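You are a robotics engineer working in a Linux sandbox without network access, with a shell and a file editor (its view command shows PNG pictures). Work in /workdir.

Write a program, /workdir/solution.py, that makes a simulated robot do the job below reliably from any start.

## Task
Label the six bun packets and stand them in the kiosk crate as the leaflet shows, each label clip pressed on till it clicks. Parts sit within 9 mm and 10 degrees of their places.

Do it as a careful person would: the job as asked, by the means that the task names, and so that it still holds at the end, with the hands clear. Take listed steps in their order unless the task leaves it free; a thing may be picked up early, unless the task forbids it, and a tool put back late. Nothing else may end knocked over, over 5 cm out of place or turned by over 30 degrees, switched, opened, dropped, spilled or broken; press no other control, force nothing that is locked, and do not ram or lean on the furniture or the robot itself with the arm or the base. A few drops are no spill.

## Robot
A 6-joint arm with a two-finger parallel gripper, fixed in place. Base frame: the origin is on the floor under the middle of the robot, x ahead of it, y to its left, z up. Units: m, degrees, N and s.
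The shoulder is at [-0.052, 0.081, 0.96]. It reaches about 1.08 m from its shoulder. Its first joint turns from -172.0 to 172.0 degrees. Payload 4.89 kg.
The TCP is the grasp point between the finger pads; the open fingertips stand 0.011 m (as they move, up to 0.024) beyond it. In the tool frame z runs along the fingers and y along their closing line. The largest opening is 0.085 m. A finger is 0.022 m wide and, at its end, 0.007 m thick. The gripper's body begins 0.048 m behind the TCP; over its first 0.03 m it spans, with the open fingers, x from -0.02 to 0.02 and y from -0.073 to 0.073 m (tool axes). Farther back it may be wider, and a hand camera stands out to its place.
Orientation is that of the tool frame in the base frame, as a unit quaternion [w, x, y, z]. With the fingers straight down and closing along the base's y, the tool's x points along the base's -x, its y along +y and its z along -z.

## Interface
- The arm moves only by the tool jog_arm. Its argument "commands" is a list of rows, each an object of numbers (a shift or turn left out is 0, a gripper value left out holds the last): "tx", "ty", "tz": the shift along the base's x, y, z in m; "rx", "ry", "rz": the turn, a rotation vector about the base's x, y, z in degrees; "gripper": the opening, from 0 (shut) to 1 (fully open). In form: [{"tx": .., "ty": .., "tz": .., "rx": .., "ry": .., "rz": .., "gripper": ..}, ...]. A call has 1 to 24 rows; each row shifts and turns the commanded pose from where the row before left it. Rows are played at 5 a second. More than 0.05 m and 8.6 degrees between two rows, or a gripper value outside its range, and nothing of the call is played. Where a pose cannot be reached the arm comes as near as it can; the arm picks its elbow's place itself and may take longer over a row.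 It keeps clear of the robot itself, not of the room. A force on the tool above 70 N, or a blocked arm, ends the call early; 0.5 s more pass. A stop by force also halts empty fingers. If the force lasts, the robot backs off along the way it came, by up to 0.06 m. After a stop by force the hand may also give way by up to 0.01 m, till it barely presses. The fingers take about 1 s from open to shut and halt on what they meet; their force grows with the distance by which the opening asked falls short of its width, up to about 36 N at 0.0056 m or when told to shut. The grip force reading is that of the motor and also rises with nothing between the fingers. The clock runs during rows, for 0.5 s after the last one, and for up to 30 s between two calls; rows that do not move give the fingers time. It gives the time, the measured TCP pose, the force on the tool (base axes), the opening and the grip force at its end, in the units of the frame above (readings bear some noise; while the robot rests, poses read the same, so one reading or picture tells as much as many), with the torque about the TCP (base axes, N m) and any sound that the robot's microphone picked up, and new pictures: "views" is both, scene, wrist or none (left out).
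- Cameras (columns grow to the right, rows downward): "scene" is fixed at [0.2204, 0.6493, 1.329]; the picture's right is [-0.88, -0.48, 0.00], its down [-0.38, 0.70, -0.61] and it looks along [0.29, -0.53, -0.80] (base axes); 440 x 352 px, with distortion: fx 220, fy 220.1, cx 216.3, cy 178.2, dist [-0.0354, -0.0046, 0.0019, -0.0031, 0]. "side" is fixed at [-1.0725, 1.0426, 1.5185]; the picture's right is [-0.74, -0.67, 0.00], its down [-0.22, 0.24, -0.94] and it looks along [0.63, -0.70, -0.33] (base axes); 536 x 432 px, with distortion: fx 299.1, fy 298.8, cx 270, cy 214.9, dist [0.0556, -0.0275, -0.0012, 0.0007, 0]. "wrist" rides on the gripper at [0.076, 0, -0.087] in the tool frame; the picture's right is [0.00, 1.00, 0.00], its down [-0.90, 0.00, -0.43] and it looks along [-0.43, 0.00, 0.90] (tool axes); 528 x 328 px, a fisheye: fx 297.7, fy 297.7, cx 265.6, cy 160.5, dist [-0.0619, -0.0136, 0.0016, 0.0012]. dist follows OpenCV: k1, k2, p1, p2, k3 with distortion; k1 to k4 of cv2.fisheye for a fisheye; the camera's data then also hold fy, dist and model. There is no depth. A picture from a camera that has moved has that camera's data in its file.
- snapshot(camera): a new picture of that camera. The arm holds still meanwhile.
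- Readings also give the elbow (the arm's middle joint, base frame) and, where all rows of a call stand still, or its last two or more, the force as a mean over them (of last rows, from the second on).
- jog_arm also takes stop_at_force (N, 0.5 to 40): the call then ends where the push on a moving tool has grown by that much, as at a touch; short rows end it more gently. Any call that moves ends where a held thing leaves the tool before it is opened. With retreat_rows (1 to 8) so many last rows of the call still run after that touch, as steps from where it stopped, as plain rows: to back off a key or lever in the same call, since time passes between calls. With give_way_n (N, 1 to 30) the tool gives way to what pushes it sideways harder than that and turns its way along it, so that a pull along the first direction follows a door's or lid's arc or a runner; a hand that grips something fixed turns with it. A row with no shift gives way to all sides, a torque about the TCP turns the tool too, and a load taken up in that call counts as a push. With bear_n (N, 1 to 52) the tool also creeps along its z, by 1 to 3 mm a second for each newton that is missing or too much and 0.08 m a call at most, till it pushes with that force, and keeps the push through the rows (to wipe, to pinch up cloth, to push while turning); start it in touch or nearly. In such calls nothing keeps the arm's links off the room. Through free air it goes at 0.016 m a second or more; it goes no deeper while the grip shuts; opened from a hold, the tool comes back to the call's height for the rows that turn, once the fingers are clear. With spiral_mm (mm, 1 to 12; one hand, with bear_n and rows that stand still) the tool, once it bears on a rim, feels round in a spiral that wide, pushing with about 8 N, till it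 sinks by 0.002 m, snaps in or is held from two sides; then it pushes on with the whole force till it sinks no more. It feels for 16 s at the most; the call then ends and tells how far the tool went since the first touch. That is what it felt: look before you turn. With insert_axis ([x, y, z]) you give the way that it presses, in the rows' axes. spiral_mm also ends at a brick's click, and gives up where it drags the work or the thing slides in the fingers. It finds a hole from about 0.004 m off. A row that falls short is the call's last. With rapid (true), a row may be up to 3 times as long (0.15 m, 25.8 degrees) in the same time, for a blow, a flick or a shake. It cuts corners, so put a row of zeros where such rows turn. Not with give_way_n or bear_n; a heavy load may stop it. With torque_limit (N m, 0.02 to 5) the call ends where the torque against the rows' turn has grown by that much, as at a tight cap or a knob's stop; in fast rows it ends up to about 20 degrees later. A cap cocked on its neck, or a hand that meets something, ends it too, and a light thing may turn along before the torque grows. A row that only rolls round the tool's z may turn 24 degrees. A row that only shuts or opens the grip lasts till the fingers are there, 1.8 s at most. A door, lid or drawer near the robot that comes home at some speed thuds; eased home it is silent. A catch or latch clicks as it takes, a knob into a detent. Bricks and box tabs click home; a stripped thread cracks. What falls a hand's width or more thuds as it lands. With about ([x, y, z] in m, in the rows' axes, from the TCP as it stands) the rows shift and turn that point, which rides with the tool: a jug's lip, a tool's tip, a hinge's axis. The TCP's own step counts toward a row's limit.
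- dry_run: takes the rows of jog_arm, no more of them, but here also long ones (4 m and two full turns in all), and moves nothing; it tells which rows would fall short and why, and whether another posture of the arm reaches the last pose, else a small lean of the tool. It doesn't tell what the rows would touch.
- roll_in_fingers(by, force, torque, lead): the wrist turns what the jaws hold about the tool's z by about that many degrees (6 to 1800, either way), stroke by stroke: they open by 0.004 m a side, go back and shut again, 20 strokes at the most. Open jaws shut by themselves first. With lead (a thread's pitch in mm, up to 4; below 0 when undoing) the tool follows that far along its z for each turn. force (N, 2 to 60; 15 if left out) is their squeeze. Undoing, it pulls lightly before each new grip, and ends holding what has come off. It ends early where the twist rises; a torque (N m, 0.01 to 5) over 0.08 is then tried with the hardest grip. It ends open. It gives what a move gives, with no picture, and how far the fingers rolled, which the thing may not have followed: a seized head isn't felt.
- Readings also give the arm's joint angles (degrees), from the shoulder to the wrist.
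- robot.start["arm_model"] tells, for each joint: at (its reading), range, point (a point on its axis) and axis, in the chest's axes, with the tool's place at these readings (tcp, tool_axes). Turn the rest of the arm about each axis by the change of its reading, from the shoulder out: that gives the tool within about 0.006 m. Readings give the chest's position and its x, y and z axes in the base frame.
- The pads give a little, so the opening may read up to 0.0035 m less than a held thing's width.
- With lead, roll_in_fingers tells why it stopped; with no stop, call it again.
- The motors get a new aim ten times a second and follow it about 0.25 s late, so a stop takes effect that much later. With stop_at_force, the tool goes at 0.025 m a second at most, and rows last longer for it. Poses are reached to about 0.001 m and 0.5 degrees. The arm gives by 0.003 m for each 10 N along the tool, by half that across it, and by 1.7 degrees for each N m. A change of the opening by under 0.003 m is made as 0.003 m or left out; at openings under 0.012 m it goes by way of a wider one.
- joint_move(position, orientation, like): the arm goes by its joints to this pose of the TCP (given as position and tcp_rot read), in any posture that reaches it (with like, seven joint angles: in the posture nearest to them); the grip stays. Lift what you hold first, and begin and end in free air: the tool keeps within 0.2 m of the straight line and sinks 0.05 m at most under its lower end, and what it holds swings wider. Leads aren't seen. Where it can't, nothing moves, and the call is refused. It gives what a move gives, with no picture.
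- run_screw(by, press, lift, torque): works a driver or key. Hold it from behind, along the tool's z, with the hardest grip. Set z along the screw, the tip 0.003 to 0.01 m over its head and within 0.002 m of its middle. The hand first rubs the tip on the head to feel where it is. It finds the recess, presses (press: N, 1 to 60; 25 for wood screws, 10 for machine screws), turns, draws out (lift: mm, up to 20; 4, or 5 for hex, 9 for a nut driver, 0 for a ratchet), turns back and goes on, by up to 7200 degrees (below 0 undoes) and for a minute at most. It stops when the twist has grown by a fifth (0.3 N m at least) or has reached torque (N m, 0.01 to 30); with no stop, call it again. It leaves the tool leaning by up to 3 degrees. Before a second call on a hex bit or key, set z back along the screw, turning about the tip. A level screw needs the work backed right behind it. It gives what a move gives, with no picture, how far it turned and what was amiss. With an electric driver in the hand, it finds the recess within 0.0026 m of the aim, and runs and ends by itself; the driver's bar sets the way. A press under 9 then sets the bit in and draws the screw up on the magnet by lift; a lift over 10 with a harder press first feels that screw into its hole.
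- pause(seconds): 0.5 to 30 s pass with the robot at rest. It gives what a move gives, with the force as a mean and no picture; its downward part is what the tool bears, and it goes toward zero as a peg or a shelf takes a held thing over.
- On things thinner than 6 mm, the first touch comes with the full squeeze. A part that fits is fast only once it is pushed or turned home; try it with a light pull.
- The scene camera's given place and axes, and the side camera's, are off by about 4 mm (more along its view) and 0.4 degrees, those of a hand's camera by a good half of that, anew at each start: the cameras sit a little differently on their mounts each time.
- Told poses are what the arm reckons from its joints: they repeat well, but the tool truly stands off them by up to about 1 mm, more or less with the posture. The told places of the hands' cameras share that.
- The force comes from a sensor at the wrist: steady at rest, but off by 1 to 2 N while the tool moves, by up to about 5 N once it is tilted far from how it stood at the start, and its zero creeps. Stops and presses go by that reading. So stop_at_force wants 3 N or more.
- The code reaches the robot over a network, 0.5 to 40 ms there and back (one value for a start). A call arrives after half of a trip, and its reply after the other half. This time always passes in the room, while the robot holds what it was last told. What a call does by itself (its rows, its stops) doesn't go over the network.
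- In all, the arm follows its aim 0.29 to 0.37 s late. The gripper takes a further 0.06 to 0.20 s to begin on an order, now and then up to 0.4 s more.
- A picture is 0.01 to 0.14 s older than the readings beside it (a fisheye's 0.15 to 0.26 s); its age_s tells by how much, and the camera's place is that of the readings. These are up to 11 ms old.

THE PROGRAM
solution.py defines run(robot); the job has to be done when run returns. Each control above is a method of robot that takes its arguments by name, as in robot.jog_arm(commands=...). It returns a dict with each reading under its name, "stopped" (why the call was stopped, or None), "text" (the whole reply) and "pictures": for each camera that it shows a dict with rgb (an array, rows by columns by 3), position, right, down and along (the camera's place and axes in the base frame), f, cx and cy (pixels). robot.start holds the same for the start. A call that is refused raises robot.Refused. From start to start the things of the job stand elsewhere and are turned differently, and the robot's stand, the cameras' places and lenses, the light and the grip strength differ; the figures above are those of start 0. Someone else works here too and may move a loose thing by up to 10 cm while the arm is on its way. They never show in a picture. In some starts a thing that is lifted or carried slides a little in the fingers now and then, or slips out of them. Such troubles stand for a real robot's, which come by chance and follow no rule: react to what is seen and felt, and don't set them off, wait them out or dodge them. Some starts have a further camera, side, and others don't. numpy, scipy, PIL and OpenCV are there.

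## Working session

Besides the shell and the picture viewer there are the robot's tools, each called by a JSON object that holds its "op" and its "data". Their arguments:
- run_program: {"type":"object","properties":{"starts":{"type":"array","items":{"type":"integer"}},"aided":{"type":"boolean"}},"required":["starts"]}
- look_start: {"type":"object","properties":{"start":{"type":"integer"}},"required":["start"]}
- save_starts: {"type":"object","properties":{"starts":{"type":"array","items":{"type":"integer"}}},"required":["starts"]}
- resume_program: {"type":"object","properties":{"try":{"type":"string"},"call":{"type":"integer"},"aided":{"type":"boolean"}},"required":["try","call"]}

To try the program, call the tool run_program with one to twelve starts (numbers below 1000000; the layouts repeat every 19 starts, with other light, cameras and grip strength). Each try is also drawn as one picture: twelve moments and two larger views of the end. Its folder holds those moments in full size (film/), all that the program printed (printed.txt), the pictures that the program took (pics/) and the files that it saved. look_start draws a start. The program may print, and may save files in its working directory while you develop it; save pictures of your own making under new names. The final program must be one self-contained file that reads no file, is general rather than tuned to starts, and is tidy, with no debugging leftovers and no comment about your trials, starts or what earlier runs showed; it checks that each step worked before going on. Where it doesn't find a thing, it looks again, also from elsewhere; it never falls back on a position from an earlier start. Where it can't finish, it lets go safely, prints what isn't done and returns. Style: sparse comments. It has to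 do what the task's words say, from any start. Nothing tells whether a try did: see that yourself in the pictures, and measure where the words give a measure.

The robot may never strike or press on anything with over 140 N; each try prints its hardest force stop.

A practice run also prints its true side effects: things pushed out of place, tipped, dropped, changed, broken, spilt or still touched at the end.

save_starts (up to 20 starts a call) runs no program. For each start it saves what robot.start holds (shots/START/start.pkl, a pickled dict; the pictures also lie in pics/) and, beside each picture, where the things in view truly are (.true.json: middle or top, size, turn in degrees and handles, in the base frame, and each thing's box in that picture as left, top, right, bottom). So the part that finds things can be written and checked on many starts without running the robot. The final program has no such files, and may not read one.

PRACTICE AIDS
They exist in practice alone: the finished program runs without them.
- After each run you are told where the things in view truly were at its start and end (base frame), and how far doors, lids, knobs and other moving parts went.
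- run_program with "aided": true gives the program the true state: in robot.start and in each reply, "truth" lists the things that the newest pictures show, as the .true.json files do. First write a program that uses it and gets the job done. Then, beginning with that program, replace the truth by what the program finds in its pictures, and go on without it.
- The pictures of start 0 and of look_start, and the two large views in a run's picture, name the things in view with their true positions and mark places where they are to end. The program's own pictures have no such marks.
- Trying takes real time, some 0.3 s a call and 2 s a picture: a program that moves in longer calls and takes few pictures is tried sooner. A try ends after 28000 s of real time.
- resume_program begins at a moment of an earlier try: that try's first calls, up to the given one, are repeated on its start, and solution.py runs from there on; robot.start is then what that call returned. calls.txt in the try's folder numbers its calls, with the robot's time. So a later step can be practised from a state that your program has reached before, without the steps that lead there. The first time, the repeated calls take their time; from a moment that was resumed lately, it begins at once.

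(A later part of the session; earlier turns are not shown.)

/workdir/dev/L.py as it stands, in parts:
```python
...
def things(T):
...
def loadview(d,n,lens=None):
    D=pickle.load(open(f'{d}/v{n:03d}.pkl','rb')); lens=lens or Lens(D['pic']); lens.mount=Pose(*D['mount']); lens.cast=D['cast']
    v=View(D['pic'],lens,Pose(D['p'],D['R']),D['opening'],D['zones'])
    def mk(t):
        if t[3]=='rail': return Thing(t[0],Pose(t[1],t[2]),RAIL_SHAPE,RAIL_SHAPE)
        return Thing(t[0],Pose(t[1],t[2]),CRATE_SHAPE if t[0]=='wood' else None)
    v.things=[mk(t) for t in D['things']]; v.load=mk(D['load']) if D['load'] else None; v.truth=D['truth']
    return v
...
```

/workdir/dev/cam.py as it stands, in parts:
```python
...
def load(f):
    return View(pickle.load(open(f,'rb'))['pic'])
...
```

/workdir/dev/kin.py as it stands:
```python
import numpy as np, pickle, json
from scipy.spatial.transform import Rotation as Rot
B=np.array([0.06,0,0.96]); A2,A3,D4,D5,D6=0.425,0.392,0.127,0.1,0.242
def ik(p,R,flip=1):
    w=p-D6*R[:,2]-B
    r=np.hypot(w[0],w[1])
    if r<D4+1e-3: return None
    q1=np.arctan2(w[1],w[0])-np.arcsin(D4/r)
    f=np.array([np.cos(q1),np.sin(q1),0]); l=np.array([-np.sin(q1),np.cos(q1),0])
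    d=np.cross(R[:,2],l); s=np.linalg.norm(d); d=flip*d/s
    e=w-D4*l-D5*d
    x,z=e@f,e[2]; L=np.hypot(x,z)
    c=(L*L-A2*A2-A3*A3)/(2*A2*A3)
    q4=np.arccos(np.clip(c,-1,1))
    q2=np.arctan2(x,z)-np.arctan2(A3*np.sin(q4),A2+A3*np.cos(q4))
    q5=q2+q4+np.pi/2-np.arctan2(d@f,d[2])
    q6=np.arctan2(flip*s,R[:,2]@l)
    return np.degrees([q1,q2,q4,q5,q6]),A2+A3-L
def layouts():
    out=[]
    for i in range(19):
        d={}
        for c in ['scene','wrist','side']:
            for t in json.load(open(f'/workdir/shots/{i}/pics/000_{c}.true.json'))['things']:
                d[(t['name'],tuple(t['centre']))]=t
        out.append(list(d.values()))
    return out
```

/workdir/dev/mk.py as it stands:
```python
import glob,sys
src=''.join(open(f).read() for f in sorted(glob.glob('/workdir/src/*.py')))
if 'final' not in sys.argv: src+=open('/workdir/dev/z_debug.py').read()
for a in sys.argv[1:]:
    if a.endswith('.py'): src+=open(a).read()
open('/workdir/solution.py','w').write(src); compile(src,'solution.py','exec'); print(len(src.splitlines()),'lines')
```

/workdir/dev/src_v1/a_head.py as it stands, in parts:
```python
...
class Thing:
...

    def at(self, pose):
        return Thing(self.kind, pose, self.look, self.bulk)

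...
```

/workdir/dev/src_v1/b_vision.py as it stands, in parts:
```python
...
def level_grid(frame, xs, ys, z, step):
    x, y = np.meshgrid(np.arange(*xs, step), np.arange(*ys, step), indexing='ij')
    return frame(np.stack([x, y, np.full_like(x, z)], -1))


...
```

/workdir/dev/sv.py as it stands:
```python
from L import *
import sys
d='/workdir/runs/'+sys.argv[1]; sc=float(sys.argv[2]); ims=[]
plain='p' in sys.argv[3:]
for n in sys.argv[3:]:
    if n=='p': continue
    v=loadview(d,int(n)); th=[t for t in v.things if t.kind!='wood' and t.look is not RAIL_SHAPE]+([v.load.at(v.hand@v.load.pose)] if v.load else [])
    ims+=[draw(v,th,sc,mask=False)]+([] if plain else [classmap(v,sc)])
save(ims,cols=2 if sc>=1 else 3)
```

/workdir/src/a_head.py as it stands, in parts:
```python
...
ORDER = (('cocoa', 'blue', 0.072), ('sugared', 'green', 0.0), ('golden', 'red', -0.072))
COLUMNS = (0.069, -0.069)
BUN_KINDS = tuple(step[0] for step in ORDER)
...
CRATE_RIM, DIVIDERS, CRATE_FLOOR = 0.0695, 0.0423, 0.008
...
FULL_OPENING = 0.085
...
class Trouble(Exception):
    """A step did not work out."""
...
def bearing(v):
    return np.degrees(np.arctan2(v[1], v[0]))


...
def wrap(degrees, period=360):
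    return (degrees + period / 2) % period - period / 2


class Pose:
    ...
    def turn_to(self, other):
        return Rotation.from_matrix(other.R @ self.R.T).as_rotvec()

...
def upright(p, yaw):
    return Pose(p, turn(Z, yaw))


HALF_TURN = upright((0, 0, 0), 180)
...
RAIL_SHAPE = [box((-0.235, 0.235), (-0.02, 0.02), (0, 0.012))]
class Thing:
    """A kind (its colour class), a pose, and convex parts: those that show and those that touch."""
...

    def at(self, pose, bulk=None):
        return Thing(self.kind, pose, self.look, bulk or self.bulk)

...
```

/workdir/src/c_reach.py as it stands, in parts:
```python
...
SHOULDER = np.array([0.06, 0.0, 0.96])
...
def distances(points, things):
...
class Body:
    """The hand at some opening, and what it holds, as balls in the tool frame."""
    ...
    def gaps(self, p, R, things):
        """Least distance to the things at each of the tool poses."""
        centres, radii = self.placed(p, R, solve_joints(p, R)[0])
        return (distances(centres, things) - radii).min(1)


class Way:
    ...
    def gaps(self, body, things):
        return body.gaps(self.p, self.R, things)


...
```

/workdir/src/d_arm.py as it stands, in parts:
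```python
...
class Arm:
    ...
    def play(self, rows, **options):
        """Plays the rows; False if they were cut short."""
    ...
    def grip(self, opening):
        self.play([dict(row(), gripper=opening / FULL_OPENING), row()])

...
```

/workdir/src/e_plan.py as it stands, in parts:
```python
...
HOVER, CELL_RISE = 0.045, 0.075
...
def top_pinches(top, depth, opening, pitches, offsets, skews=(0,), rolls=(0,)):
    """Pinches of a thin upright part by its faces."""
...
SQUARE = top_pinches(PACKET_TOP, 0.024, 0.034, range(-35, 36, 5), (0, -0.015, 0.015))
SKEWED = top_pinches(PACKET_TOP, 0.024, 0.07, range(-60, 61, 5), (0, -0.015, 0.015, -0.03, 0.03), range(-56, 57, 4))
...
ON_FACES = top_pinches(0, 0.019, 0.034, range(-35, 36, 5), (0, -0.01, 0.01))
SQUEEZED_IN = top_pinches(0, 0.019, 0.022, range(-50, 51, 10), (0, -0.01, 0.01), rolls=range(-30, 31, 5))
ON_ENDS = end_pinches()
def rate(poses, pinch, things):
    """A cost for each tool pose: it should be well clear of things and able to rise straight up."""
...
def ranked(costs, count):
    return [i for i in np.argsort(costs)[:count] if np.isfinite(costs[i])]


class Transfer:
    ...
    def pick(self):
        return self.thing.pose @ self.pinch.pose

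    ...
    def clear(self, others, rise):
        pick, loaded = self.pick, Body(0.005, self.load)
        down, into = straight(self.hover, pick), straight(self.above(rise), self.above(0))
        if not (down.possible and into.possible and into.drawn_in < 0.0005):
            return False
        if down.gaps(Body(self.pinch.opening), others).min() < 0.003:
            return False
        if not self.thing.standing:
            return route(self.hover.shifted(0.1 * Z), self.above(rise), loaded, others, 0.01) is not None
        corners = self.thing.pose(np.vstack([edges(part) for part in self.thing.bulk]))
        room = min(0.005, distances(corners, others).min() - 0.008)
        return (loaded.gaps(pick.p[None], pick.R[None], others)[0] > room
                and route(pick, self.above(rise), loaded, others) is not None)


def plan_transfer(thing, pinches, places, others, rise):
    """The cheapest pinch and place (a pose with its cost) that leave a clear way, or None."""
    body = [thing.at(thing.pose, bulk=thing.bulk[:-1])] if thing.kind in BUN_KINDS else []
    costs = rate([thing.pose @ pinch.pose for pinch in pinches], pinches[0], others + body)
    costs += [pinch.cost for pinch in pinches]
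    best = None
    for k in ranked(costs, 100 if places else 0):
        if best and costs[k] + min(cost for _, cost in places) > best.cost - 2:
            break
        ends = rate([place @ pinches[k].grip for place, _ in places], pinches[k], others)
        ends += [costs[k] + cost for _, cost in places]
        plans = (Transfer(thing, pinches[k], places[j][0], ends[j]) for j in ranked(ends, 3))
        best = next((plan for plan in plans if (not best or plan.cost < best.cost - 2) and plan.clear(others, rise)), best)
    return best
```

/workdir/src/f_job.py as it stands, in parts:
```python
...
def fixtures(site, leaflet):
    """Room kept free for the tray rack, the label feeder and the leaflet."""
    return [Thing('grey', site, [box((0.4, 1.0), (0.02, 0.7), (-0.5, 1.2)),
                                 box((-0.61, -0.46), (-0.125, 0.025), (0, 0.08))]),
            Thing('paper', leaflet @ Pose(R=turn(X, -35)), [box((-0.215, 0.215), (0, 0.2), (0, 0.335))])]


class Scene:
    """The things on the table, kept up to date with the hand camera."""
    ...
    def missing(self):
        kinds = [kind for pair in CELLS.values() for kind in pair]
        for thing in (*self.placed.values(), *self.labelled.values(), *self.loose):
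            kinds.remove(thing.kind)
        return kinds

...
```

```bash
cd /workdir/dev
cat > t18.py <<'E'
from L import *
from kin import layouts
import sys
CR={}
for i in range(10):
    T=pickle.load(open(f'/workdir/runs/009_start{i}/truth.pkl','rb')); CR[i]=things(T)
Ls=layouts()
tilt=lambda q:Pose(R=q.pinch.grip.R@np.diag([-1,1,-1])).tilt
for i in range(19):
    th=CR.get(i) or things([t for t in Ls[i] if 'size' in t])
    cr=[t for t in th if t.kind=='wood']
    if not cr: print(i,'no crate'); continue
    cr=cr[0]; fx=fixtures(cr.pose,cr.pose@Pose((0,.2,0))); t0=time.time(); out=[]
    for p in [t for t in th if t.kind in BUN_KINDS and t.look is not RAIL_SHAPE]:
        y=ORDER[BUN_KINDS.index(p.kind)][2]; others=[t for t in th if t is not p]+fx
        pl=[plan_transfer(p,SQUARE,[(cr.pose@Pose((x,y,CRATE_FLOOR))@f,0) for f in (Pose(),HALF_TURN)],others,CELL_RISE) for x in COLUMNS]
        s=f'{p.kind[:3]} '+'/'.join(f'{tilt(q):.0f}' if q else '-' for q in pl)
        if not any(pl):
            grid=level_grid(cr.pose,(-0.6,0.28),(-0.18,0.3),0,0.02).reshape(-1,3)
            room=np.min([distances(grid+z*Z,others) for z in (0.01,0.05)],0); far=np.linalg.norm((grid-SHOULDER)[:,:2],axis=1)
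            costs=500*np.maximum(0.11-room,0)+200*np.maximum(far-0.83,0); costs[(room<0.075)|(far>0.93)]=np.inf
            spots=[(upright(grid[k],bearing(grid[k]-SHOULDER)+a+f),costs[k]) for k in ranked(costs,60) for a in (-30,0,30) for f in (0,180)]
            q=plan_transfer(p,SKEWED,spots,others,HOVER)
            s+=f' ASIDE '+(f'tilt {tilt(q):.0f} skew {wrap((q.pick@q.load.pose).yaw-p.pose.yaw,180):.0f} {"low" if q.pick.R[2,0]<0 else "top"}' if q else 'NONE')
        out.append(s)
    print(i,round(time.time()-t0,1),' | '.join(out))
E
python3 t18.py
cat > z_debug.py <<'E'


# ======== DEBUG (development only)
import pickle as _pk, time as _tm
np.set_printoptions(precision=4, suppress=True, linewidth=200)
_LOG = open('log.txt', 'w'); _N = [0]; _TRUTH = [None]; _T = [0]; _JOB = [None]; _SEEN = {}; _PEAK = [0]
def _log(*a): print(f'[{_T[0]:.0f}]', *a, file=_LOG, flush=True)
_std = ('time','position','tcp_rot','wrist_force','mean force','torque','grip_w','grasp_f','joint','elbow','chest','truth','picture')
_note = Arm.note
def _n(self, reply):
    _note(self, reply); _T[0] = reply.get('time', 0); _PEAK[0] = max(_PEAK[0], self.force[2])
    extra = [l for l in self.text.split('\n') if l and not l.startswith(_std)]
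    extra = [l for l in extra if 'as much as was asked' not in l]
    if extra: _log('   reply', extra[:3], self.pose.p, self.force)
Arm.note = _n
class _R:
    def __init__(s, r): s.r = r; s.start = r.start
    def jog_arm(s, **k): return s.r.jog_arm(**k)
    def snapshot(s, **k):
        r = s.r.snapshot(**k); s.pic = r['pictures'][k['camera']]; _TRUTH[0] = r.get('truth'); return r
    def __getattr__(s, n): return getattr(s.r, n)
_look = Arm.look
def _l(self, zones):
    v = _look(self, zones); _N[0] += 1; j = _JOB[0]
    pz = lambda t: (t.kind, t.pose.p, t.pose.R, 'rail' if t in j.rail else 'loose' if t in j.loose else '')
    _pk.dump(dict(pic=self.robot.pic, p=self.pose.p, R=self.pose.R, opening=self.opening, truth=_TRUTH[0], zones=zones,
                  site=(j.site.p, j.site.R) if j.site else None, fixtures=[(t.kind, t.pose.p, t.pose.R, t.bulk) for t in j.fixtures],
                  mount=(self.lens.mount.p, self.lens.mount.R), cast=self.lens.cast, things=[pz(t) for t in j.things()], load=pz(j.load) if j.load else None), open(f'v{_N[0]:03d}.pkl', 'wb'))
    _log('   view', _N[0])
    mine = j.things() + ([j.load.at(self.pose @ j.load.pose)] if j.load else [])
    for t in _TRUTH[0] or []:
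        k = t['name'].split()[0]
        if j.rail and ('packet' in t['name'] or 'clip' in t['name'] or 'crate' in t['name']):
            cs = [q.pose([0, 0, 0.079 if k in BUN_KINDS else 0.036 if k == 'wooden' else -0.015]) for q in mine if q.kind == {'wooden': 'wood'}.get(k, k) and q not in j.rail]
            e = min([np.linalg.norm(t['centre'] - c) for c in cs] + [9])
            key = (t['name'], *np.round(t['centre'], 2))
            if (e > 0.008 or t['tilt'] > 5) and key not in _SEEN:
                _SEEN[key] = 1; _log('   OFF', t['name'], t['centre'], 'yaw', t['yaw'], 'tilt', t['tilt'], f'by {e:.3f}')
    return v
Arm.look = _l
def _true(kind, pose):
    c = pose([0, 0, 0.079 if kind in BUN_KINDS else -0.015])
    ts = [t for t in _TRUTH[0] or [] if t['name'].startswith(kind) and ('packet' in t['name'] or 'clip' in t['name'])]
    if not ts: return ''
    t = min(ts, key=lambda t: np.linalg.norm(t['centre'] - c))
    return f"true-est {((t['centre'] - c) @ pose.R * 1000).round(1)} yaw {wrap(t['yaw'] - pose.yaw, 180):.1f} tilt {t['tilt']}/{pose.tilt:.1f}"
def _d(a):
    if isinstance(a, Thing): return f'{a.kind}@{a.pose.p.round(3)}' + ('' if a.standing else f' TILT {a.pose.tilt:.0f} z {a.pose.R[:, 2].round(2)}')
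    if isinstance(a, Transfer): return f'{_d(a.thing)} pitch {Pose(R=a.pinch.grip.R @ np.diag([-1, 1, -1])).tilt:.0f} open {a.pinch.opening} mis {np.degrees(np.linalg.norm(a.pinch.pose.turn_to(a.pinch.grip))):.0f} cost {a.cost:.0f} to {a.place.p.round(3)}'
    if isinstance(a, Pose): return str(a.p.round(4))
    if isinstance(a, View): return 'view'
    return str(a)
def _wrap(name, after=None, quiet=False):
    f = getattr(Job, name)
    def g(self, *a, **k):
        _JOB[0] = self; t0 = _tm.process_time()
        if not quiet: _log(name, *map(_d, a))
        try: r = f(self, *a, **k)
        except Trouble as e: _log('  !!', name, e); raise
        if after: _log('  ->', name, after(self, r, *a), f'cpu {_tm.process_time() - t0:.0f}' if _tm.process_time() - t0 > 8 else '')
        return r
    setattr(Job, name, g)
def _pushed(j, r, *a):
    p = _PEAK[0]; _PEAK[0] = -9
    return f'clicks {j.arm.clicks} z {j.arm.pose.p[2]} peak {p}'
_wrap('locate_crate'); _wrap('fill'); _wrap('label'); _wrap('free_hand'); _wrap('prop_up', lambda j, r, *a: f'{j.arm.opening} {j.arm.force}'); _wrap('finish')
_wrap('survey', lambda j, r: f'missing {j.missing()} placed {len(j.placed)} crate {j.crate.pose.p} {j.crate.pose.yaw:.1f} mount {j.arm.lens.mount.p}')
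_wrap('search', lambda j, r, *a: f'missing {j.missing()} last {[_d(t) for t in j.loose[-1:]]}')
_wrap('sight', lambda j, r, t, *a: f'{t.kind} moved {((r.p - t.pose.p) @ r.R * 1000).round(1)} {wrap(r.yaw - t.pose.yaw):.1f} {_true(t.kind, r)}', True)
_wrap('take', lambda j, r, *a: f'width {j.arm.opening} F {j.arm.force}')
_wrap('carry', lambda j, r, p, *a: f'shift {((j.load.pose.p - p.load.pose.p) @ j.load.pose.R * 1000).round(1)[0]} {_true(j.load.kind, j.arm.pose @ j.load.pose)}', True)
_wrap('lower', lambda j, r, d: f'{r:.4f} of {d:.3f} F {j.arm.force}', True)
_wrap('set_aside', lambda j, r, *a: r); _wrap('push', _pushed, True)
_run = run
def run(robot):
    _run(_R(robot)); _log('end')
E
cat > drop.py <<'E'


# ======== DROP HOOK (development only)
_rng = [None]; _drops = [0]; DROP_P, DROP_MAX = 0.3, 3
_go = Scene.go
def _dgo(self, goal):
    if _rng[0] is None: _rng[0] = np.random.default_rng(int(self.arm.robot.start['pictures']['wrist']['rgb'].sum()) + 1)
    if not (self.load and _drops[0] < DROP_MAX and _rng[0].random() < DROP_P): return _go(self, goal)
    _drops[0] += 1; arm = self.arm; play = arm.play
    def cut(rows, **o):
        n = int(_rng[0].uniform(0.2, 1) * len(rows)); rows = rows[:n]
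        k = max(len(rows) - 3, 0); op = (arm.opening + 0.012) / FULL_OPENING
        rows = rows[:k] + [dict(r, gripper=min(op, 1)) for r in rows[k:]]
        head, tail = rows[:-20], rows[-20:]
        if head: play(head)
        play(tail); _log('   DROP', self.load.kind, arm.pose.p); del arm.play
        arm.grip(0)
        raise Trouble('dropped on purpose')
    arm.play = cut
    return _go(self, goal)
Scene.go = _dgo
E
cd .. && python3 dev/mk.py
```

```text
0 1.9 gol 35/35 | gol -/- ASIDE tilt 50 skew 24 top | sug -/- ASIDE tilt 60 skew -20 low | sug 0/0 | coc 20/0 | coc 20/0
1 1.1 gol 0/0 | gol 15/15 | sug -/- ASIDE tilt 55 skew 0 top | sug 0/0 | coc 0/0 | coc 25/25
2 1.2 gol 5/5 | gol 5/5 | sug 35/35 | sug 0/0 | coc 20/0 | coc 20/20
3 1.3 gol 0/0 | gol 10/10 | sug 35/35 | sug 0/0 | coc 10/0 | coc 25/25
4 0.9 gol 0/0 | gol 0/0 | sug -/- ASIDE tilt 50 skew -16 low | sug 0/0 | coc 35/35 | coc 35/35
5 1.2 gol 0/0 | gol 0/0 | sug 20/20 | sug 0/0 | coc 0/0 | coc 0/0
6 1.2 gol 0/0 | gol 5/5 | sug 35/35 | sug 0/0 | coc 0/0 | coc 0/0
7 1.4 gol 0/0 | gol 5/5 | sug -/- ASIDE tilt 55 skew -4 top | sug 0/0 | coc 20/0 | coc -/- ASIDE tilt 55 skew 52 low
8 1.0 gol 0/0 | gol 10/10 | sug -/- ASIDE tilt 50 skew 8 low | sug 0/0 | coc 15/0 | coc 25/25
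9 1.2 gol 0/0 | gol 20/20 | sug -/- ASIDE tilt 45 skew 4 top | sug 0/0 | coc 10/0 | coc 20/20
10 1.3 gol 0/0 | gol 0/0 | sug -/- ASIDE tilt 50 skew -8 top | sug 0/0 | coc 0/0 | coc 20/20
11 1.3 gol 0/0 | gol 0/0 | sug -/- ASIDE tilt 55 skew -8 top | sug 0/0 | coc 0/0 | coc 15/15
12 1.2 gol 0/0 | gol -/- ASIDE tilt 60 skew 8 top | sug 35/35 | sug 0/0 | coc 15/0 | coc 20/20
13 no crate
14 1.0 gol 0/0 | gol 0/0 | sug 10/10 | sug 0/0 | coc 0/0 | coc 0/0
15 no crate
16 no crate
17 no crate
18 no crate
1491 lines
```

```bash
cd /workdir && python3 - <<'E'
p='/workdir/src/e_plan.py'; s=open(p).read()
s=s.replace('''    body = [thing.at(thing.pose, bulk=thing.bulk[:-1])] if thing.kind in BUN_KINDS else []
    costs = rate([thing.pose @ pinch.pose for pinch in pinches], pinches[0], others + body)
''','''    itself = [thing] if thing.kind in BUN_KINDS and thing.standing else []
    costs = rate([thing.pose @ pinch.pose for pinch in pinches], pinches[0], others + itself)
''')
s=s.replace('''        if down.gaps(Body(self.pinch.opening), others).min() < 0.003:
            return False
''','''        hand = Body(self.pinch.opening)
        if down.gaps(hand, others).min() < 0.003 or down.gaps(hand, [self.thing]).min() < -0.0025 * (not self.thing.standing):
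            return False
''')
s=s.replace("top_pinches(0, 0.019, 0.022,","top_pinches(0, 0.019, 0.028,")
open(p,'w').write(s)
p='/workdir/src/a_head.py'; s=open(p).read()
s=s.replace("def at(self, pose, bulk=None):","def at(self, pose):").replace("bulk or self.bulk)","self.bulk)")
open(p,'w').write(s)
E
cd dev; python3 t18.py | grep ASIDE | head -8; cd ..; python3 dev/mk.py dev/drop.py
```

```text
0 1.8 gol 35/35 | gol -/- ASIDE tilt 50 skew 24 top | sug -/- ASIDE tilt 60 skew -20 low | sug 0/0 | coc 20/0 | coc 20/0
1 1.0 gol 0/0 | gol 15/15 | sug -/- ASIDE tilt 55 skew 0 top | sug 0/0 | coc 0/0 | coc 25/25
4 0.9 gol 0/0 | gol 0/0 | sug -/- ASIDE tilt 50 skew -16 low | sug 0/0 | coc 35/35 | coc 35/35
7 1.4 gol 0/0 | gol 5/5 | sug -/- ASIDE tilt 55 skew -4 top | sug 0/0 | coc 20/0 | coc -/- ASIDE tilt 50 skew 48 top
8 1.1 gol 0/0 | gol 10/10 | sug -/- ASIDE tilt 50 skew 8 low | sug 0/0 | coc 15/0 | coc 25/25
9 1.4 gol 0/0 | gol 20/20 | sug -/- ASIDE tilt 45 skew 4 top | sug 0/0 | coc 10/0 | coc 20/20
10 1.5 gol 0/0 | gol 0/0 | sug -/- ASIDE tilt 50 skew -8 top | sug 0/0 | coc 0/0 | coc 20/20
11 1.4 gol 0/0 | gol 0/0 | sug -/- ASIDE tilt 55 skew -8 top | sug 0/0 | coc 0/0 | coc 15/15
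1513 lines
```

{"op": "run_program", "data": {"starts": [21,22,24,25,32,33], "aided": true}}

```text
start 21: the program ran to its end; ended at 2031 s after 663 calls; force stops 0; side effects: none; picture: runs/014_start21/film.png
truly, at the start (base frame, m): golden bun packet middle [0.729, 0.583, 0.819], turned 145.0 degrees; golden bun packet middle [0.948, -0.023, 0.819], turned -128.0 degrees; sugared bun packet middle [1.058, 0.169, 0.819], turned -32.0 degrees; sugared bun packet middle [0.702, 0.472, 0.819], turned 142.0 degrees; cocoa bun packet middle [0.603, 0.391, 0.819], turned -30.0 degrees; cocoa bun packet middle [0.991, 0.115, 0.819], turned -50.0 degrees; red label clip middle [0.771, 0.06, 0.777], turned -47.0 degrees; red label clip middle [0.614, 0.225, 0.777], turned -47.0 degrees; green label clip middle [0.562, 0.281, 0.777], turned -47.0 degrees; green label clip middle [0.718, 0.115, 0.777], turned -47.0 degrees; blue label clip middle [0.666, 0.17, 0.777], turned -47.0 degrees; blue label clip middle [0.823, 0.004, 0.777], turned -47.0 degrees; label rail middle [0.692, 0.142, 0.765], turned -47.0 degrees
truly, at the end (base frame, m): golden bun packet middle [0.799, 0.68, 0.761], turned 143.0 degrees; golden bun packet middle [0.948, -0.023, 0.819], turned -128.0 degrees; sugared bun packet middle [1.059, 0.17, 0.819], turned -34.0 degrees; sugared bun packet middle [0.762, 0.548, 0.773], turned 143.0 degrees; cocoa bun packet middle [0.646, 0.467, 0.773], turned -36.0 degrees; cocoa bun packet middle [0.933, 0.292, 0.827], turned -45.0 degrees; red label clip middle [0.771, 0.06, 0.777], turned -47.0 degrees; red label clip middle [0.614, 0.225, 0.777], turned -47.0 degrees; green label clip middle [0.562, 0.281, 0.777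], turned -47.0 degrees; green label clip middle [0.718, 0.115, 0.777], turned -47.0 degrees; blue label clip middle [0.666, 0.17, 0.777], turned -47.0 degrees; blue label clip middle [0.823, 0.004, 0.777], turned -47.0 degrees; label rail middle [0.692, 0.142, 0.765], turned -47.0 degrees; wooden kiosk crate middle [0.834, 0.29, 0.776], turned -45.0 degrees
truly, parts that move: gift box right lid wing turns from 90 (shut) to 0 (open) degrees: 0 at the start, 0 to 0 on the way, 0 at the end; gift box right back ear turns from 90 (shut) to 0 (open) degrees: 0 at the start, 0 to 0 on the way, 0 at the end
Stopped: no cocoa packet is in sight.
Not done: the blue clip on the right is not in its place.
Not done: the cocoa packet on the left is not in its place.
Not done: the blue clip on the left is not in its place.
Not done: the sugared packet on the right is not in its place.
Not done: the green clip on the right is not in its place.
Not done: the sugared packet on the left is not in its place.
Not done: the green clip on the left is not in its place.
Not done: the golden packet on the right is not in its place.
Not done: the red clip on the right is not in its place.
Not done: the golden packet on the left is not in its place.
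Not done: the red clip on the left is not in its place.

start 22: the program ran to its end; ended at 282 s after 160 calls; force stops 0; side effects: none; picture: runs/014_start22/film.png
truly, at the start (base frame, m): golden bun packet middle [0.653, 0.521, 0.819], turned 127.0 degrees; golden bun packet middle [0.967, -0.005, 0.819], turned -32.0 degrees; sugared bun packet middle [1.093, 0.161, 0.819], turned 21.0 degrees; sugared bun packet middle [0.671, 0.369, 0.819], turned -31.0 degrees; cocoa bun packet middle [0.534, 0.368, 0.819], turned 111.0 degrees; cocoa bun packet middle [1.02, 0.085, 0.819], turned -44.0 degrees; red label clip middle [0.796, 0.019, 0.777], turned -38.0 degrees; red label clip middle [0.616, 0.159, 0.777], turned -38.0 degrees; green label clip middle [0.556, 0.206, 0.777], turned -38.0 degrees; green label clip middle [0.736, 0.066, 0.777], turned -38.0 degrees; blue label clip middle [0.676, 0.112, 0.777], turned -38.0 degrees; blue label clip middle [0.856, -0.028, 0.777], turned -38.0 degrees; red sticker middle [0.387, 0.529, 0.815], turned -45.0 degrees; label feeder middle [0.421, 0.563, 0.777], turned -45.0 degrees; gift box right inner wall middle [0.293, 0.619, 0.741], turned to 0.0 degrees (shut 90.0, open 0.0); gift box right wall top middle [0.272, 0.64, 0.741], turned to 0.0 degrees (shut 90.0, open 0.0)
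truly, at the end (base frame, m): golden bun packet middle [0.653, 0.521, 0.819], turned 127.0 degrees; golden bun packet middle [0.967, -0.005, 0.819], turned -32.0 degrees; sugared bun packet middle [1.093, 0.161, 0.819], turned 21.0 degrees; sugared bun packet middle [0.68, 0.391, 0.819], turned -59.0 degrees; cocoa bun packet middle [0.593, 0.311, 0.797], turned -135.0 degrees; cocoa bun packet middle [1.02, 0.085, 0.819], turned -44.0 degrees; red label clip middle [0.796, 0.019, 0.777], turned -38.0 degrees; red label clip middle [0.615, 0.158, 0.777], turned -38.0 degrees; green label clip middle [0.555, 0.204, 0.777], turned -38.0 degrees; green label clip middle [0.736, 0.065, 0.777], turned -38.0 degrees; blue label clip middle [0.676, 0.112, 0.777], turned -38.0 degrees; blue label clip middle [0.856, -0.028, 0.777], turned -38.0 degrees; label rail middle [0.706, 0.088, 0.765], turned -38.0 degrees; wooden kiosk crate middle [0.834, 0.219, 0.776], turned -45.0 degrees
truly, parts that move: gift box right inner wall turns from 90 (shut) to 0 (open) degrees: 0 at the start, 0 to 0 on the way, 0 at the end; gift box right wall top turns from 90 (shut) to 0 (open) degrees: 0 at the start, 0 to 0 on the way, 0 at the end
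Stopped: the grip missed a cocoa packet.
Not done: the cocoa packet on the right is not in its place.
Not done: the blue clip on the right is not in its place.
Not done: the cocoa packet on the left is not in its place.
Not done: the blue clip on the left is not in its place.
Not done: the sugared packet on the right is not in its place.
Not done: the green clip on the right is not in its place.
Not done: the sugared packet on the left is not in its place.
Not done: the green clip on the left is not in its place.
Not done: the golden packet on the right is not in its place.
Not done: the red clip on the right is not in its place.
Not done: the golden packet on the left is not in its place.
Not done: the red clip on the left is not in its place.

start 24: the program ran to its end; ended at 1215 s after 615 calls; force stops 0; side effects: none; picture: runs/014_start24/film.png
truly, at the start (base frame, m): golden bun packet middle [0.406, 0.802, 0.819], turned -177.0 degrees; golden bun packet middle [0.684, 0.521, 0.819], turned 110.0 degrees; sugared bun packet middle [0.646, 0.766, 0.819], turned -156.0 degrees; sugared bun packet middle [0.137, 0.753, 0.819], turned 41.0 degrees; cocoa bun packet middle [0.128, 0.61, 0.819], turned -102.0 degrees; cocoa bun packet middle [0.64, 0.659, 0.819], turned -25.0 degrees; red label clip middle [0.449, 0.466, 0.777], turned 2.0 degrees; red label clip middle [0.221, 0.459, 0.777], turned 2.0 degrees; green label clip middle [0.145, 0.456, 0.777], turned 2.0 degrees; green label clip middle [0.373, 0.464, 0.777], turned 2.0 degrees; blue label clip middle [0.297, 0.461, 0.777], turned 2.0 degrees; blue label clip middle [0.525, 0.469, 0.777], turned 2.0 degrees; label rail middle [0.335, 0.463, 0.765], turned 2.0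 degrees; wooden kiosk crate middle [0.385, 0.645, 0.776], turned 0.0 degrees
truly, at the end (base frame, m): golden bun packet middle [0.406, 0.802, 0.819], turned -177.0 degrees; golden bun packet middle [0.684, 0.521, 0.819], turned 110.0 degrees; sugared bun packet middle [0.646, 0.766, 0.819], turned -156.0 degrees; sugared bun packet middle [0.137, 0.753, 0.819], turned 41.0 degrees; cocoa bun packet middle [0.317, 0.717, 0.827], turned -180.0 degrees; cocoa bun packet middle [0.452, 0.715, 0.827], turned 180.0 degrees; red label clip middle [0.449, 0.466, 0.777], turned 2.0 degrees; red label clip middle [0.221, 0.459, 0.777], turned 2.0 degrees; green label clip middle [0.145, 0.456, 0.777], turned 2.0 degrees; green label clip middle [0.373, 0.464, 0.777], turned 2.0 degrees; blue label clip middle [0.452, 0.715, 0.893], turned 0.0 degrees; blue label clip middle [0.423, 0.652, 0.772], turned -90.0 degrees; label rail middle [0.335, 0.463, 0.765], turned 2.0 degrees; wooden kiosk crate middle [0.385, 0.645, 0.776], turned 0.0 degrees
truly, parts that move: gift box right lid wing turns from 90 (shut) to 0 (open) degrees: 0 at the start, 0 to 0 on the way, 0 at the end; gift box right inner wall turns from 90 (shut) to 0 (open) degrees: 0 at the start, 0 to 0 on the way, 0 at the end; gift box right back ear turns from 90 (shut) to 0 (open) degrees: 0 at the start, 0 to 0 on the way, 0 at the end
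Stopped: no blue clip is in sight.
Not done: the blue clip on the left is not in its place.
Not done: the sugared packet on the right is not in its place.
Not done: the green clip on the right is not in its place.
Not done: the sugared packet on the left is not in its place.
Not done: the green clip on the left is not in its place.
Not done: the golden packet on the right is not in its place.
Not done: the red clip on the right is not in its place.
Not done: the golden packet on the left is not in its place.
Not done: the red clip on the left is not in its place.

start 25: the program ran to its end; ended at 432 s after 235 calls; force stops 0; side effects: none; picture: runs/014_start25/film.png
truly, at the start (base frame, m): golden bun packet middle [0.664, 0.547, 0.819], turned 151.0 degrees; golden bun packet middle [0.851, 0.411, 0.819], turned 133.0 degrees; sugared bun packet middle [0.993, 0.18, 0.819], turned -56.0 degrees; sugared bun packet middle [0.586, 0.473, 0.819], turned -82.0 degrees; cocoa bun packet middle [0.47, 0.429, 0.819], turned 128.0 degrees; cocoa bun packet middle [0.933, 0.104, 0.819], turned -48.0 degrees; red label clip middle [0.728, 0.058, 0.777], turned -42.0 degrees; red label clip middle [0.56, 0.211, 0.777], turned -42.0 degrees; green label clip middle [0.504, 0.263, 0.777], turned -42.0 degrees; green label clip middle [0.672, 0.109, 0.777], turned -42.0 degrees; blue label clip middle [0.616, 0.16, 0.777], turned -42.0 degrees; blue label clip middle [0.784, 0.006, 0.777], turned -42.0 degrees; wooden kiosk crate middle [0.764, 0.29, 0.776], turned -45.0 degrees; red sticker middle [0.317, 0.6, 0.815], turned -45.0 degrees; label rail middle [0.644, 0.134, 0.765], turned -42.0 degrees; label feeder middle [0.35, 0.634,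 0.777], turned -45.0 degrees
truly, at the end (base frame, m): golden bun packet middle [0.664, 0.547, 0.819], turned 151.0 degrees; golden bun packet middle [0.851, 0.411, 0.819], turned 133.0 degrees; sugared bun packet middle [1.062, 0.222, 0.761], turned -45.0 degrees; sugared bun packet middle [0.812, 0.24, 0.827], turned 135.0 degrees; cocoa bun packet middle [0.861, 0.293, 0.827], turned 135.0 degrees; cocoa bun packet middle [0.765, 0.389, 0.827], turned -45.0 degrees; red label clip middle [0.728, 0.058, 0.777], turned -42.0 degrees; red label clip middle [0.56, 0.211, 0.777], turned -42.0 degrees; green label clip middle [0.504, 0.263, 0.777], turned -42.0 degrees; green label clip middle [0.672, 0.109, 0.777], turned -42.0 degrees; blue label clip middle [0.861, 0.293, 0.893], turned -45.0 degrees; blue label clip middle [0.765, 0.389, 0.893], turned -45.0 degrees; label rail middle [0.644, 0.134, 0.765], turned -42.0 degrees; wooden kiosk crate middle [0.764, 0.29, 0.776], turned -45.0 degrees
Stopped: a sugared packet has been moved.
Not done: the green clip on the right is not in its place.
Not done: the sugared packet on the left is not in its place.
Not done: the green clip on the left is not in its place.
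Not done: the golden packet on the right is not in its place.
Not done: the red clip on the right is not in its place.
Not done: the golden packet on the left is not in its place.
Not done: the red clip on the left is not in its place.

start 32: the program ran to its end; ended at 242 s after 86 calls; force stops 0; side effects: none; picture: runs/014_start32/film.png
truly, at the start (base frame, m): golden bun packet middle [0.787, 0.355, 0.819], turned 162.0 degrees; golden bun packet middle [0.96, -0.108, 0.819], turned -7.0 degrees; sugared bun packet middle [1.113, 0.027, 0.819], turned -175.0 degrees; sugared bun packet middle [0.698, 0.317, 0.819], turned -54.0 degrees; cocoa bun packet middle [0.626, 0.216, 0.819], turned -83.0 degrees; cocoa bun packet middle [1.047, -0.061, 0.819], turned -52.0 degrees; red label clip middle [0.819, -0.109, 0.777], turned -46.0 degrees; red label clip middle [0.661, 0.055, 0.777], turned -46.0 degrees; green label clip middle [0.608, 0.11, 0.777], turned -46.0 degrees; green label clip middle [0.766, -0.055, 0.777], turned -46.0 degrees; blue label clip middle [0.713, 0.0, 0.777], turned -46.0 degrees; blue label clip middle [0.871, -0.164, 0.777], turned -46.0 degrees; label rail middle [0.74, -0.027, 0.765], turned -46.0 degrees
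truly, at the end (base frame, m): golden bun packet middle [0.787, 0.355, 0.819], turned 162.0 degrees; golden bun packet middle [0.96, -0.108, 0.819], turned -7.0 degrees; sugared bun packet middle [1.113, 0.027, 0.819], turned -175.0 degrees; sugared bun packet middle [0.698, 0.317, 0.819], turned -54.0 degrees; cocoa bun packet middle [0.626, 0.216, 0.819], turned -83.0 degrees; cocoa bun packet middle [1.047, -0.061, 0.819], turned -52.0 degrees; red label clip middle [0.819, -0.109, 0.777], turned -46.0 degrees; red label clip middle [0.661, 0.055, 0.777], turned -46.0 degrees; green label clip middle [0.608, 0.11, 0.777], turned -46.0 degrees; green label clip middle [0.766, -0.055, 0.777], turned -46.0 degrees; blue label clip middle [0.713, 0.0, 0.777], turned -46.0 degrees; blue label clip middle [0.871, -0.164, 0.777], turned -46.0 degrees
truly, parts that move: gift box right inner wall turns from 90 (shut) to 0 (open) degrees: 0 at the start, 0 to 0 on the way, 0 at the end; gift box right wall top turns from 90 (shut) to 0 (open) degrees: 0 at the start, 0 to 0 on the way, 0 at the end
Stopped: the arm did not arrive.
Not done: the cocoa packet on the right is not in its place.
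Not done: the blue clip on the right is not in its place.
Not done: the cocoa packet on the left is not in its place.
Not done: the blue clip on the left is not in its place.
Not done: the sugared packet on the right is not in its place.
Not done: the green clip on the right is not in its place.
Not done: the sugared packet on the left is not in its place.
Not done: the green clip on the left is not in its place.
Not done: the golden packet on the right is not in its place.
Not done: the red clip on the right is not in its place.
Not done: the golden packet on the left is not in its place.
Not done: the red clip on the left is not in its place.

start 33: the program ran to its end; ended at 1436 s after 783 calls; force stops 0; side effects: none; picture: runs/014_start33/film.png
truly, at the start (base frame, m): golden bun packet middle [0.691, 0.596, 0.819], turned 111.0 degrees; golden bun packet middle [0.856, -0.004, 0.819], turned -81.0 degrees; sugared bun packet middle [0.962, 0.175, 0.819], turned -18.0 degrees; sugared bun packet middle [0.511, 0.498, 0.819], turned -48.0 degrees; cocoa bun packet middle [0.555, 0.377, 0.819], turned -124.0 degrees; cocoa bun packet middle [0.892, 0.09, 0.819], turned -47.0 degrees; red label clip middle [0.7, 0.003, 0.777], turned -43.0 degrees; red label clip middle [0.532, 0.157, 0.777], turned -43.0 degrees; green label clip middle [0.476, 0.208, 0.777], turned -43.0 degrees; green label clip middle [0.644, 0.054, 0.777], turned -43.0 degrees; blue label clip middle [0.588, 0.106, 0.777], turned -43.0 degrees; blue label clip middle [0.756, -0.049, 0.777], turned -43.0 degrees; red sticker middle [0.281, 0.564, 0.815], turned -45.0 degrees; label feeder middle [0.315, 0.598, 0.777], turned -45.0 degrees; wooden kiosk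 crate middle [0.728, 0.255, 0.776], turned -45.0 degrees
truly, at the end (base frame, m): golden bun packet middle [0.691, 0.596, 0.819], turned 111.0 degrees; golden bun packet middle [0.856, -0.004, 0.819], turned -81.0 degrees; sugared bun packet middle [0.681, 0.303, 0.827], turned -45.0 degrees; sugared bun packet middle [0.778, 0.206, 0.827], turned 135.0 degrees; cocoa bun packet middle [0.732, 0.354, 0.827], turned 135.0 degrees; cocoa bun packet middle [0.828, 0.256, 0.827], turned -45.0 degrees; red label clip middle [0.7, 0.003, 0.777], turned -43.0 degrees; red label clip middle [0.532, 0.157, 0.777], turned -43.0 degrees; green label clip middle [0.778, 0.206, 0.893], turned -45.0 degrees; green label clip middle [0.683, 0.076, 0.744], turned -44.0 degrees; blue label clip middle [0.828, 0.256, 0.893], turned -45.0 degrees; blue label clip middle [0.732, 0.354, 0.893], turned -45.0 degrees; label rail middle [0.616, 0.08, 0.765], turned -43.0 degrees; wooden kiosk crate middle [0.728, 0.255, 0.776], turned -45.0 degrees
truly, parts that move: gift box right inner wall turns from 90 (shut) to 0 (open) degrees: 0 at the start, 0 to 0 on the way, 0 at the end; gift box right lid wing turns from 90 (shut) to 0 (open) degrees: 0 at the start, 0 to 0 on the way, 0 at the end; gift box right back ear turns from 90 (shut) to 0 (open) degrees: 0 at the start, 0 to 0 on the way, 0 at the end
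Stopped: no green clip is in sight.
Not done: the green clip on the left is not in its place.
Not done: the golden packet on the right is not in its place.
Not done: the red clip on the right is not in its place.
Not done: the golden packet on the left is not in its place.
Not done: the red clip on the left is not in its place.
```

```bash
cd /workdir
for s in 21 22 24 25 33; do echo == $s; grep -E "reply|!!|OFF|DROP|-> survey" runs/014_start$s/log.txt | grep -v snap | cut -c1-170 | head -13; done; echo; head -20 runs/014_start32/log.txt | cut -c1-250; grep -h peak runs/014*/log.txt | cut -c1-80
```

```text
== 21
[36]   -> survey missing [] placed 0 crate [0.8333 0.2916 0.74  ] -45.0 mount [-0.001   0.0014 -0.0019] cpu 15
[63]    reply ['heard: thud'] [0.6352 0.3906 1.0956] [0.  0.2 1.5]
[63]    DROP cocoa [0.6352 0.3906 1.0956]
[64]   !! carry dropped on purpose
[64]   !! fill dropped on purpose
[72]    OFF golden bun packet [0.799, 0.68, 0.761] yaw 143.0 tilt 90 by 0.133
[72]    OFF sugared bun packet [0.762, 0.548, 0.773] yaw 143.0 tilt 80 by 0.105
[72]    OFF cocoa bun packet [0.646, 0.467, 0.773] yaw -36.0 tilt 80 by 0.493
[365]   -> survey missing ['cocoa', 'sugared', 'golden'] placed 0 crate [0.8332 0.2915 0.74  ] -45.0 mount [-0.001   0.0014 -0.0019] cpu 228
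[414]    DROP cocoa [0.9639 0.1228 1.0381]
[416]   !! carry dropped on purpose
[416]   !! fill dropped on purpose
[424]    OFF cocoa bun packet [0.996, 0.117, 0.819] yaw -46.0 tilt 0 by 9.000
== 22
[36]   -> survey missing [] placed 0 crate [0.8338 0.2194 0.7402] -45.0 mount [ 0.0013  0.0003 -0.003 ] cpu 14
[67]    reply ['heard: thud'] [0.6503 0.3428 1.0954] [-0.2  0.5  0.1]
[67]    DROP cocoa [0.6503 0.3428 1.0954]
[69]   !! carry dropped on purpose
[69]   !! fill dropped on purpose
[75]    OFF sugared bun packet [0.68, 0.391, 0.819] yaw -59.0 tilt 0 by 0.022
[75]    OFF cocoa bun packet [0.593, 0.311, 0.797] yaw -135.0 tilt 90 by 0.483
[94]   -> survey missing [] placed 0 crate [0.8338 0.2195 0.74  ] -45.0 mount [ 0.0013  0.0003 -0.003 ] cpu 8
[119]   !! take the grip missed a cocoa packet
[119]   !! fill the grip missed a cocoa packet
[144]   -> survey missing [] placed 0 crate [0.8339 0.2195 0.74  ] -45.0 mount [ 0.0013  0.0003 -0.003 ] cpu 9
[169]   !! take the grip missed a cocoa packet
[169]   !! fill the grip missed a cocoa packet
== 24
[34]   -> survey missing [] placed 0 crate [0.3848 0.6443 0.74  ] -0.1 mount [ 0.0032 -0.0024  0.0035] cpu 13
[61]    reply ['heard: thud'] [0.1283 0.608  1.0945] [ 0.1 -0.4 -1.2]
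[61]    DROP cocoa [0.1283 0.608  1.0945]
[62]   !! carry dropped on purpose
[62]   !! fill dropped on purpose
[68]    OFF cocoa bun packet [0.128, 0.608, 0.819] yaw -102.0 tilt 0 by 0.514
[86]   -> survey missing [] placed 0 crate [0.3848 0.6443 0.74  ] -0.0 mount [ 0.0032 -0.0024  0.0035] cpu 9
[237]    reply ['heard: thud'] [0.3531 0.6887 0.971 ] [ 0.5 -0.6  0.1]
[237]    DROP blue [0.3531 0.6887 0.971 ]
[238]   !! carry dropped on purpose
[238]   !! label dropped on purpose
[246]    OFF blue label clip [0.423, 0.652, 0.772] yaw -90.0 tilt 93 by 0.140
[460]   -> survey missing ['blue'] placed 2 crate [0.3848 0.6445 0.74  ] -0.0 mount [ 0.0032 -0.0024  0.0035] cpu 80
== 25
[35]   -> survey missing [] placed 0 crate [0.7631 0.2888 0.7401] -45.0 mount [ 0.0023  0.0015 -0.0009] cpu 15
[248]    DROP sugared [0.9557 0.1851 1.0607]
[250]   !! carry dropped on purpose
[250]   !! fill dropped on purpose
[257]    OFF sugared bun packet [1.062, 0.222, 0.761] yaw -45.0 tilt 90 by 0.260
[275]   -> survey missing [] placed 3 crate [0.7633 0.2889 0.74  ] -45.0 mount [ 0.0023  0.0015 -0.0009] 
[292]   !! sight a sugared packet has been moved
[292]   !! take a sugared packet has been moved
[292]   !! fill a sugared packet has been moved
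[317]   -> survey missing [] placed 3 crate [0.7633 0.289  0.74  ] -45.0 mount [ 0.0023  0.0015 -0.0009] 
[335]   !! sight a sugared packet has been moved
[335]   !! take a sugared packet has been moved
[335]   !! fill a sugared packet has been moved
== 33
[35]   -> survey missing [] placed 0 crate [0.7275 0.2541 0.7401] -45.1 mount [-0.002  -0.0026  0.0028] cpu 14
[300]    reply ['heard: thud, thud'] [0.7445 0.1611 0.9706] [ 1.3 -0.8  0.5]
[300]    DROP green [0.7445 0.1611 0.9706]
[302]   !! carry dropped on purpose
[302]   !! label dropped on purpose
[310]    OFF green label clip [0.683, 0.076, 0.744] yaw -44.0 tilt 94 by 0.249
[505]   -> survey missing ['green'] placed 4 crate [0.7279 0.2542 0.74  ] -45.1 mount [-0.002  -0.0026  0.0028] cpu 51
[562]   !! label no green clip is in sight
[761]   -> survey missing ['green'] placed 4 crate [0.7276 0.2543 0.74  ] -45.1 mount [-0.002  -0.0026  0.0028] cpu 50
[778]   !! label no green clip is in sight
[976]   -> survey missing ['green'] placed 4 crate [0.7278 0.2543 0.74  ] -45.1 mount [-0.002  -0.0026  0.0028] cpu 49
[992]   !! label no green clip is in sight
[1193]   -> survey missing ['green'] placed 4 crate [0.7277 0.2542 0.74  ] -45.1 mount [-0.002  -0.0026  0.0028] cpu 52

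[0] survey
[0] locate_crate
[6]    view 1
[10]    view 2
[19]    view 3
[30]    view 4
[40]    view 5
[51]    reply ["out of reach, approached as far as the arm can: row 19 (row 19: the arm would meet the robot's body; short by 0.012 m and 1.0 degrees)"] [-0.1622  0.4969  1.1676] [ 0.5  1.2 -0.7]
[51]   !! locate_crate the arm did not arrive
[51]   !! survey the arm did not arrive
[51] free_hand
[51] survey
[51] locate_crate
[55]    view 6
[60]    view 7
[68]    view 8
[79]    view 9
[87]    view 10
[96]    reply ["out of reach, approached as far as the arm can: row 19 (row 19: the arm would meet the robot's body; short by 0.016 m and 2.0 degrees)"] [-0.1588  0.4978  1.1674] [ 0.1  1.8 -1.5]
[96]   !! locate_crate the arm did not arrive
[207]   -> push clicks 1 z 0.9145 peak 9.58 
[148]   -> push clicks 1 z 0.9146 peak 8.65 
[188]   -> push clicks 2 z 0.9176 peak 9.09 
[154]   -> push clicks 1 z 0.915 peak 1.6 
[198]   -> push clicks 2 z 0.9141 peak 13.52 
[552]   -> push clicks 3 z 0.9143 peak 16.51 
```

```bash
cd /workdir/dev && python3 - <<'E'
import re
s=open('L.py').read()
s=s.replace("    v.things=[mk(t) for t in D['things']];","    v.site=Pose(*D['site']) if D.get('site') else None; v.fixtures=[Thing(k,Pose(p,R),b) for k,p,R,b in D.get('fixtures',[])]\n    v.things=[mk(t) for t in D['things']]; v.loose=[x for x,t in zip(v.things,D['things']) if t[3]=='loose'];")
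open('L.py','w').write(s)
E
python3 sv.py 014_start32 1 1 2 4
```

```text
(no output)
```

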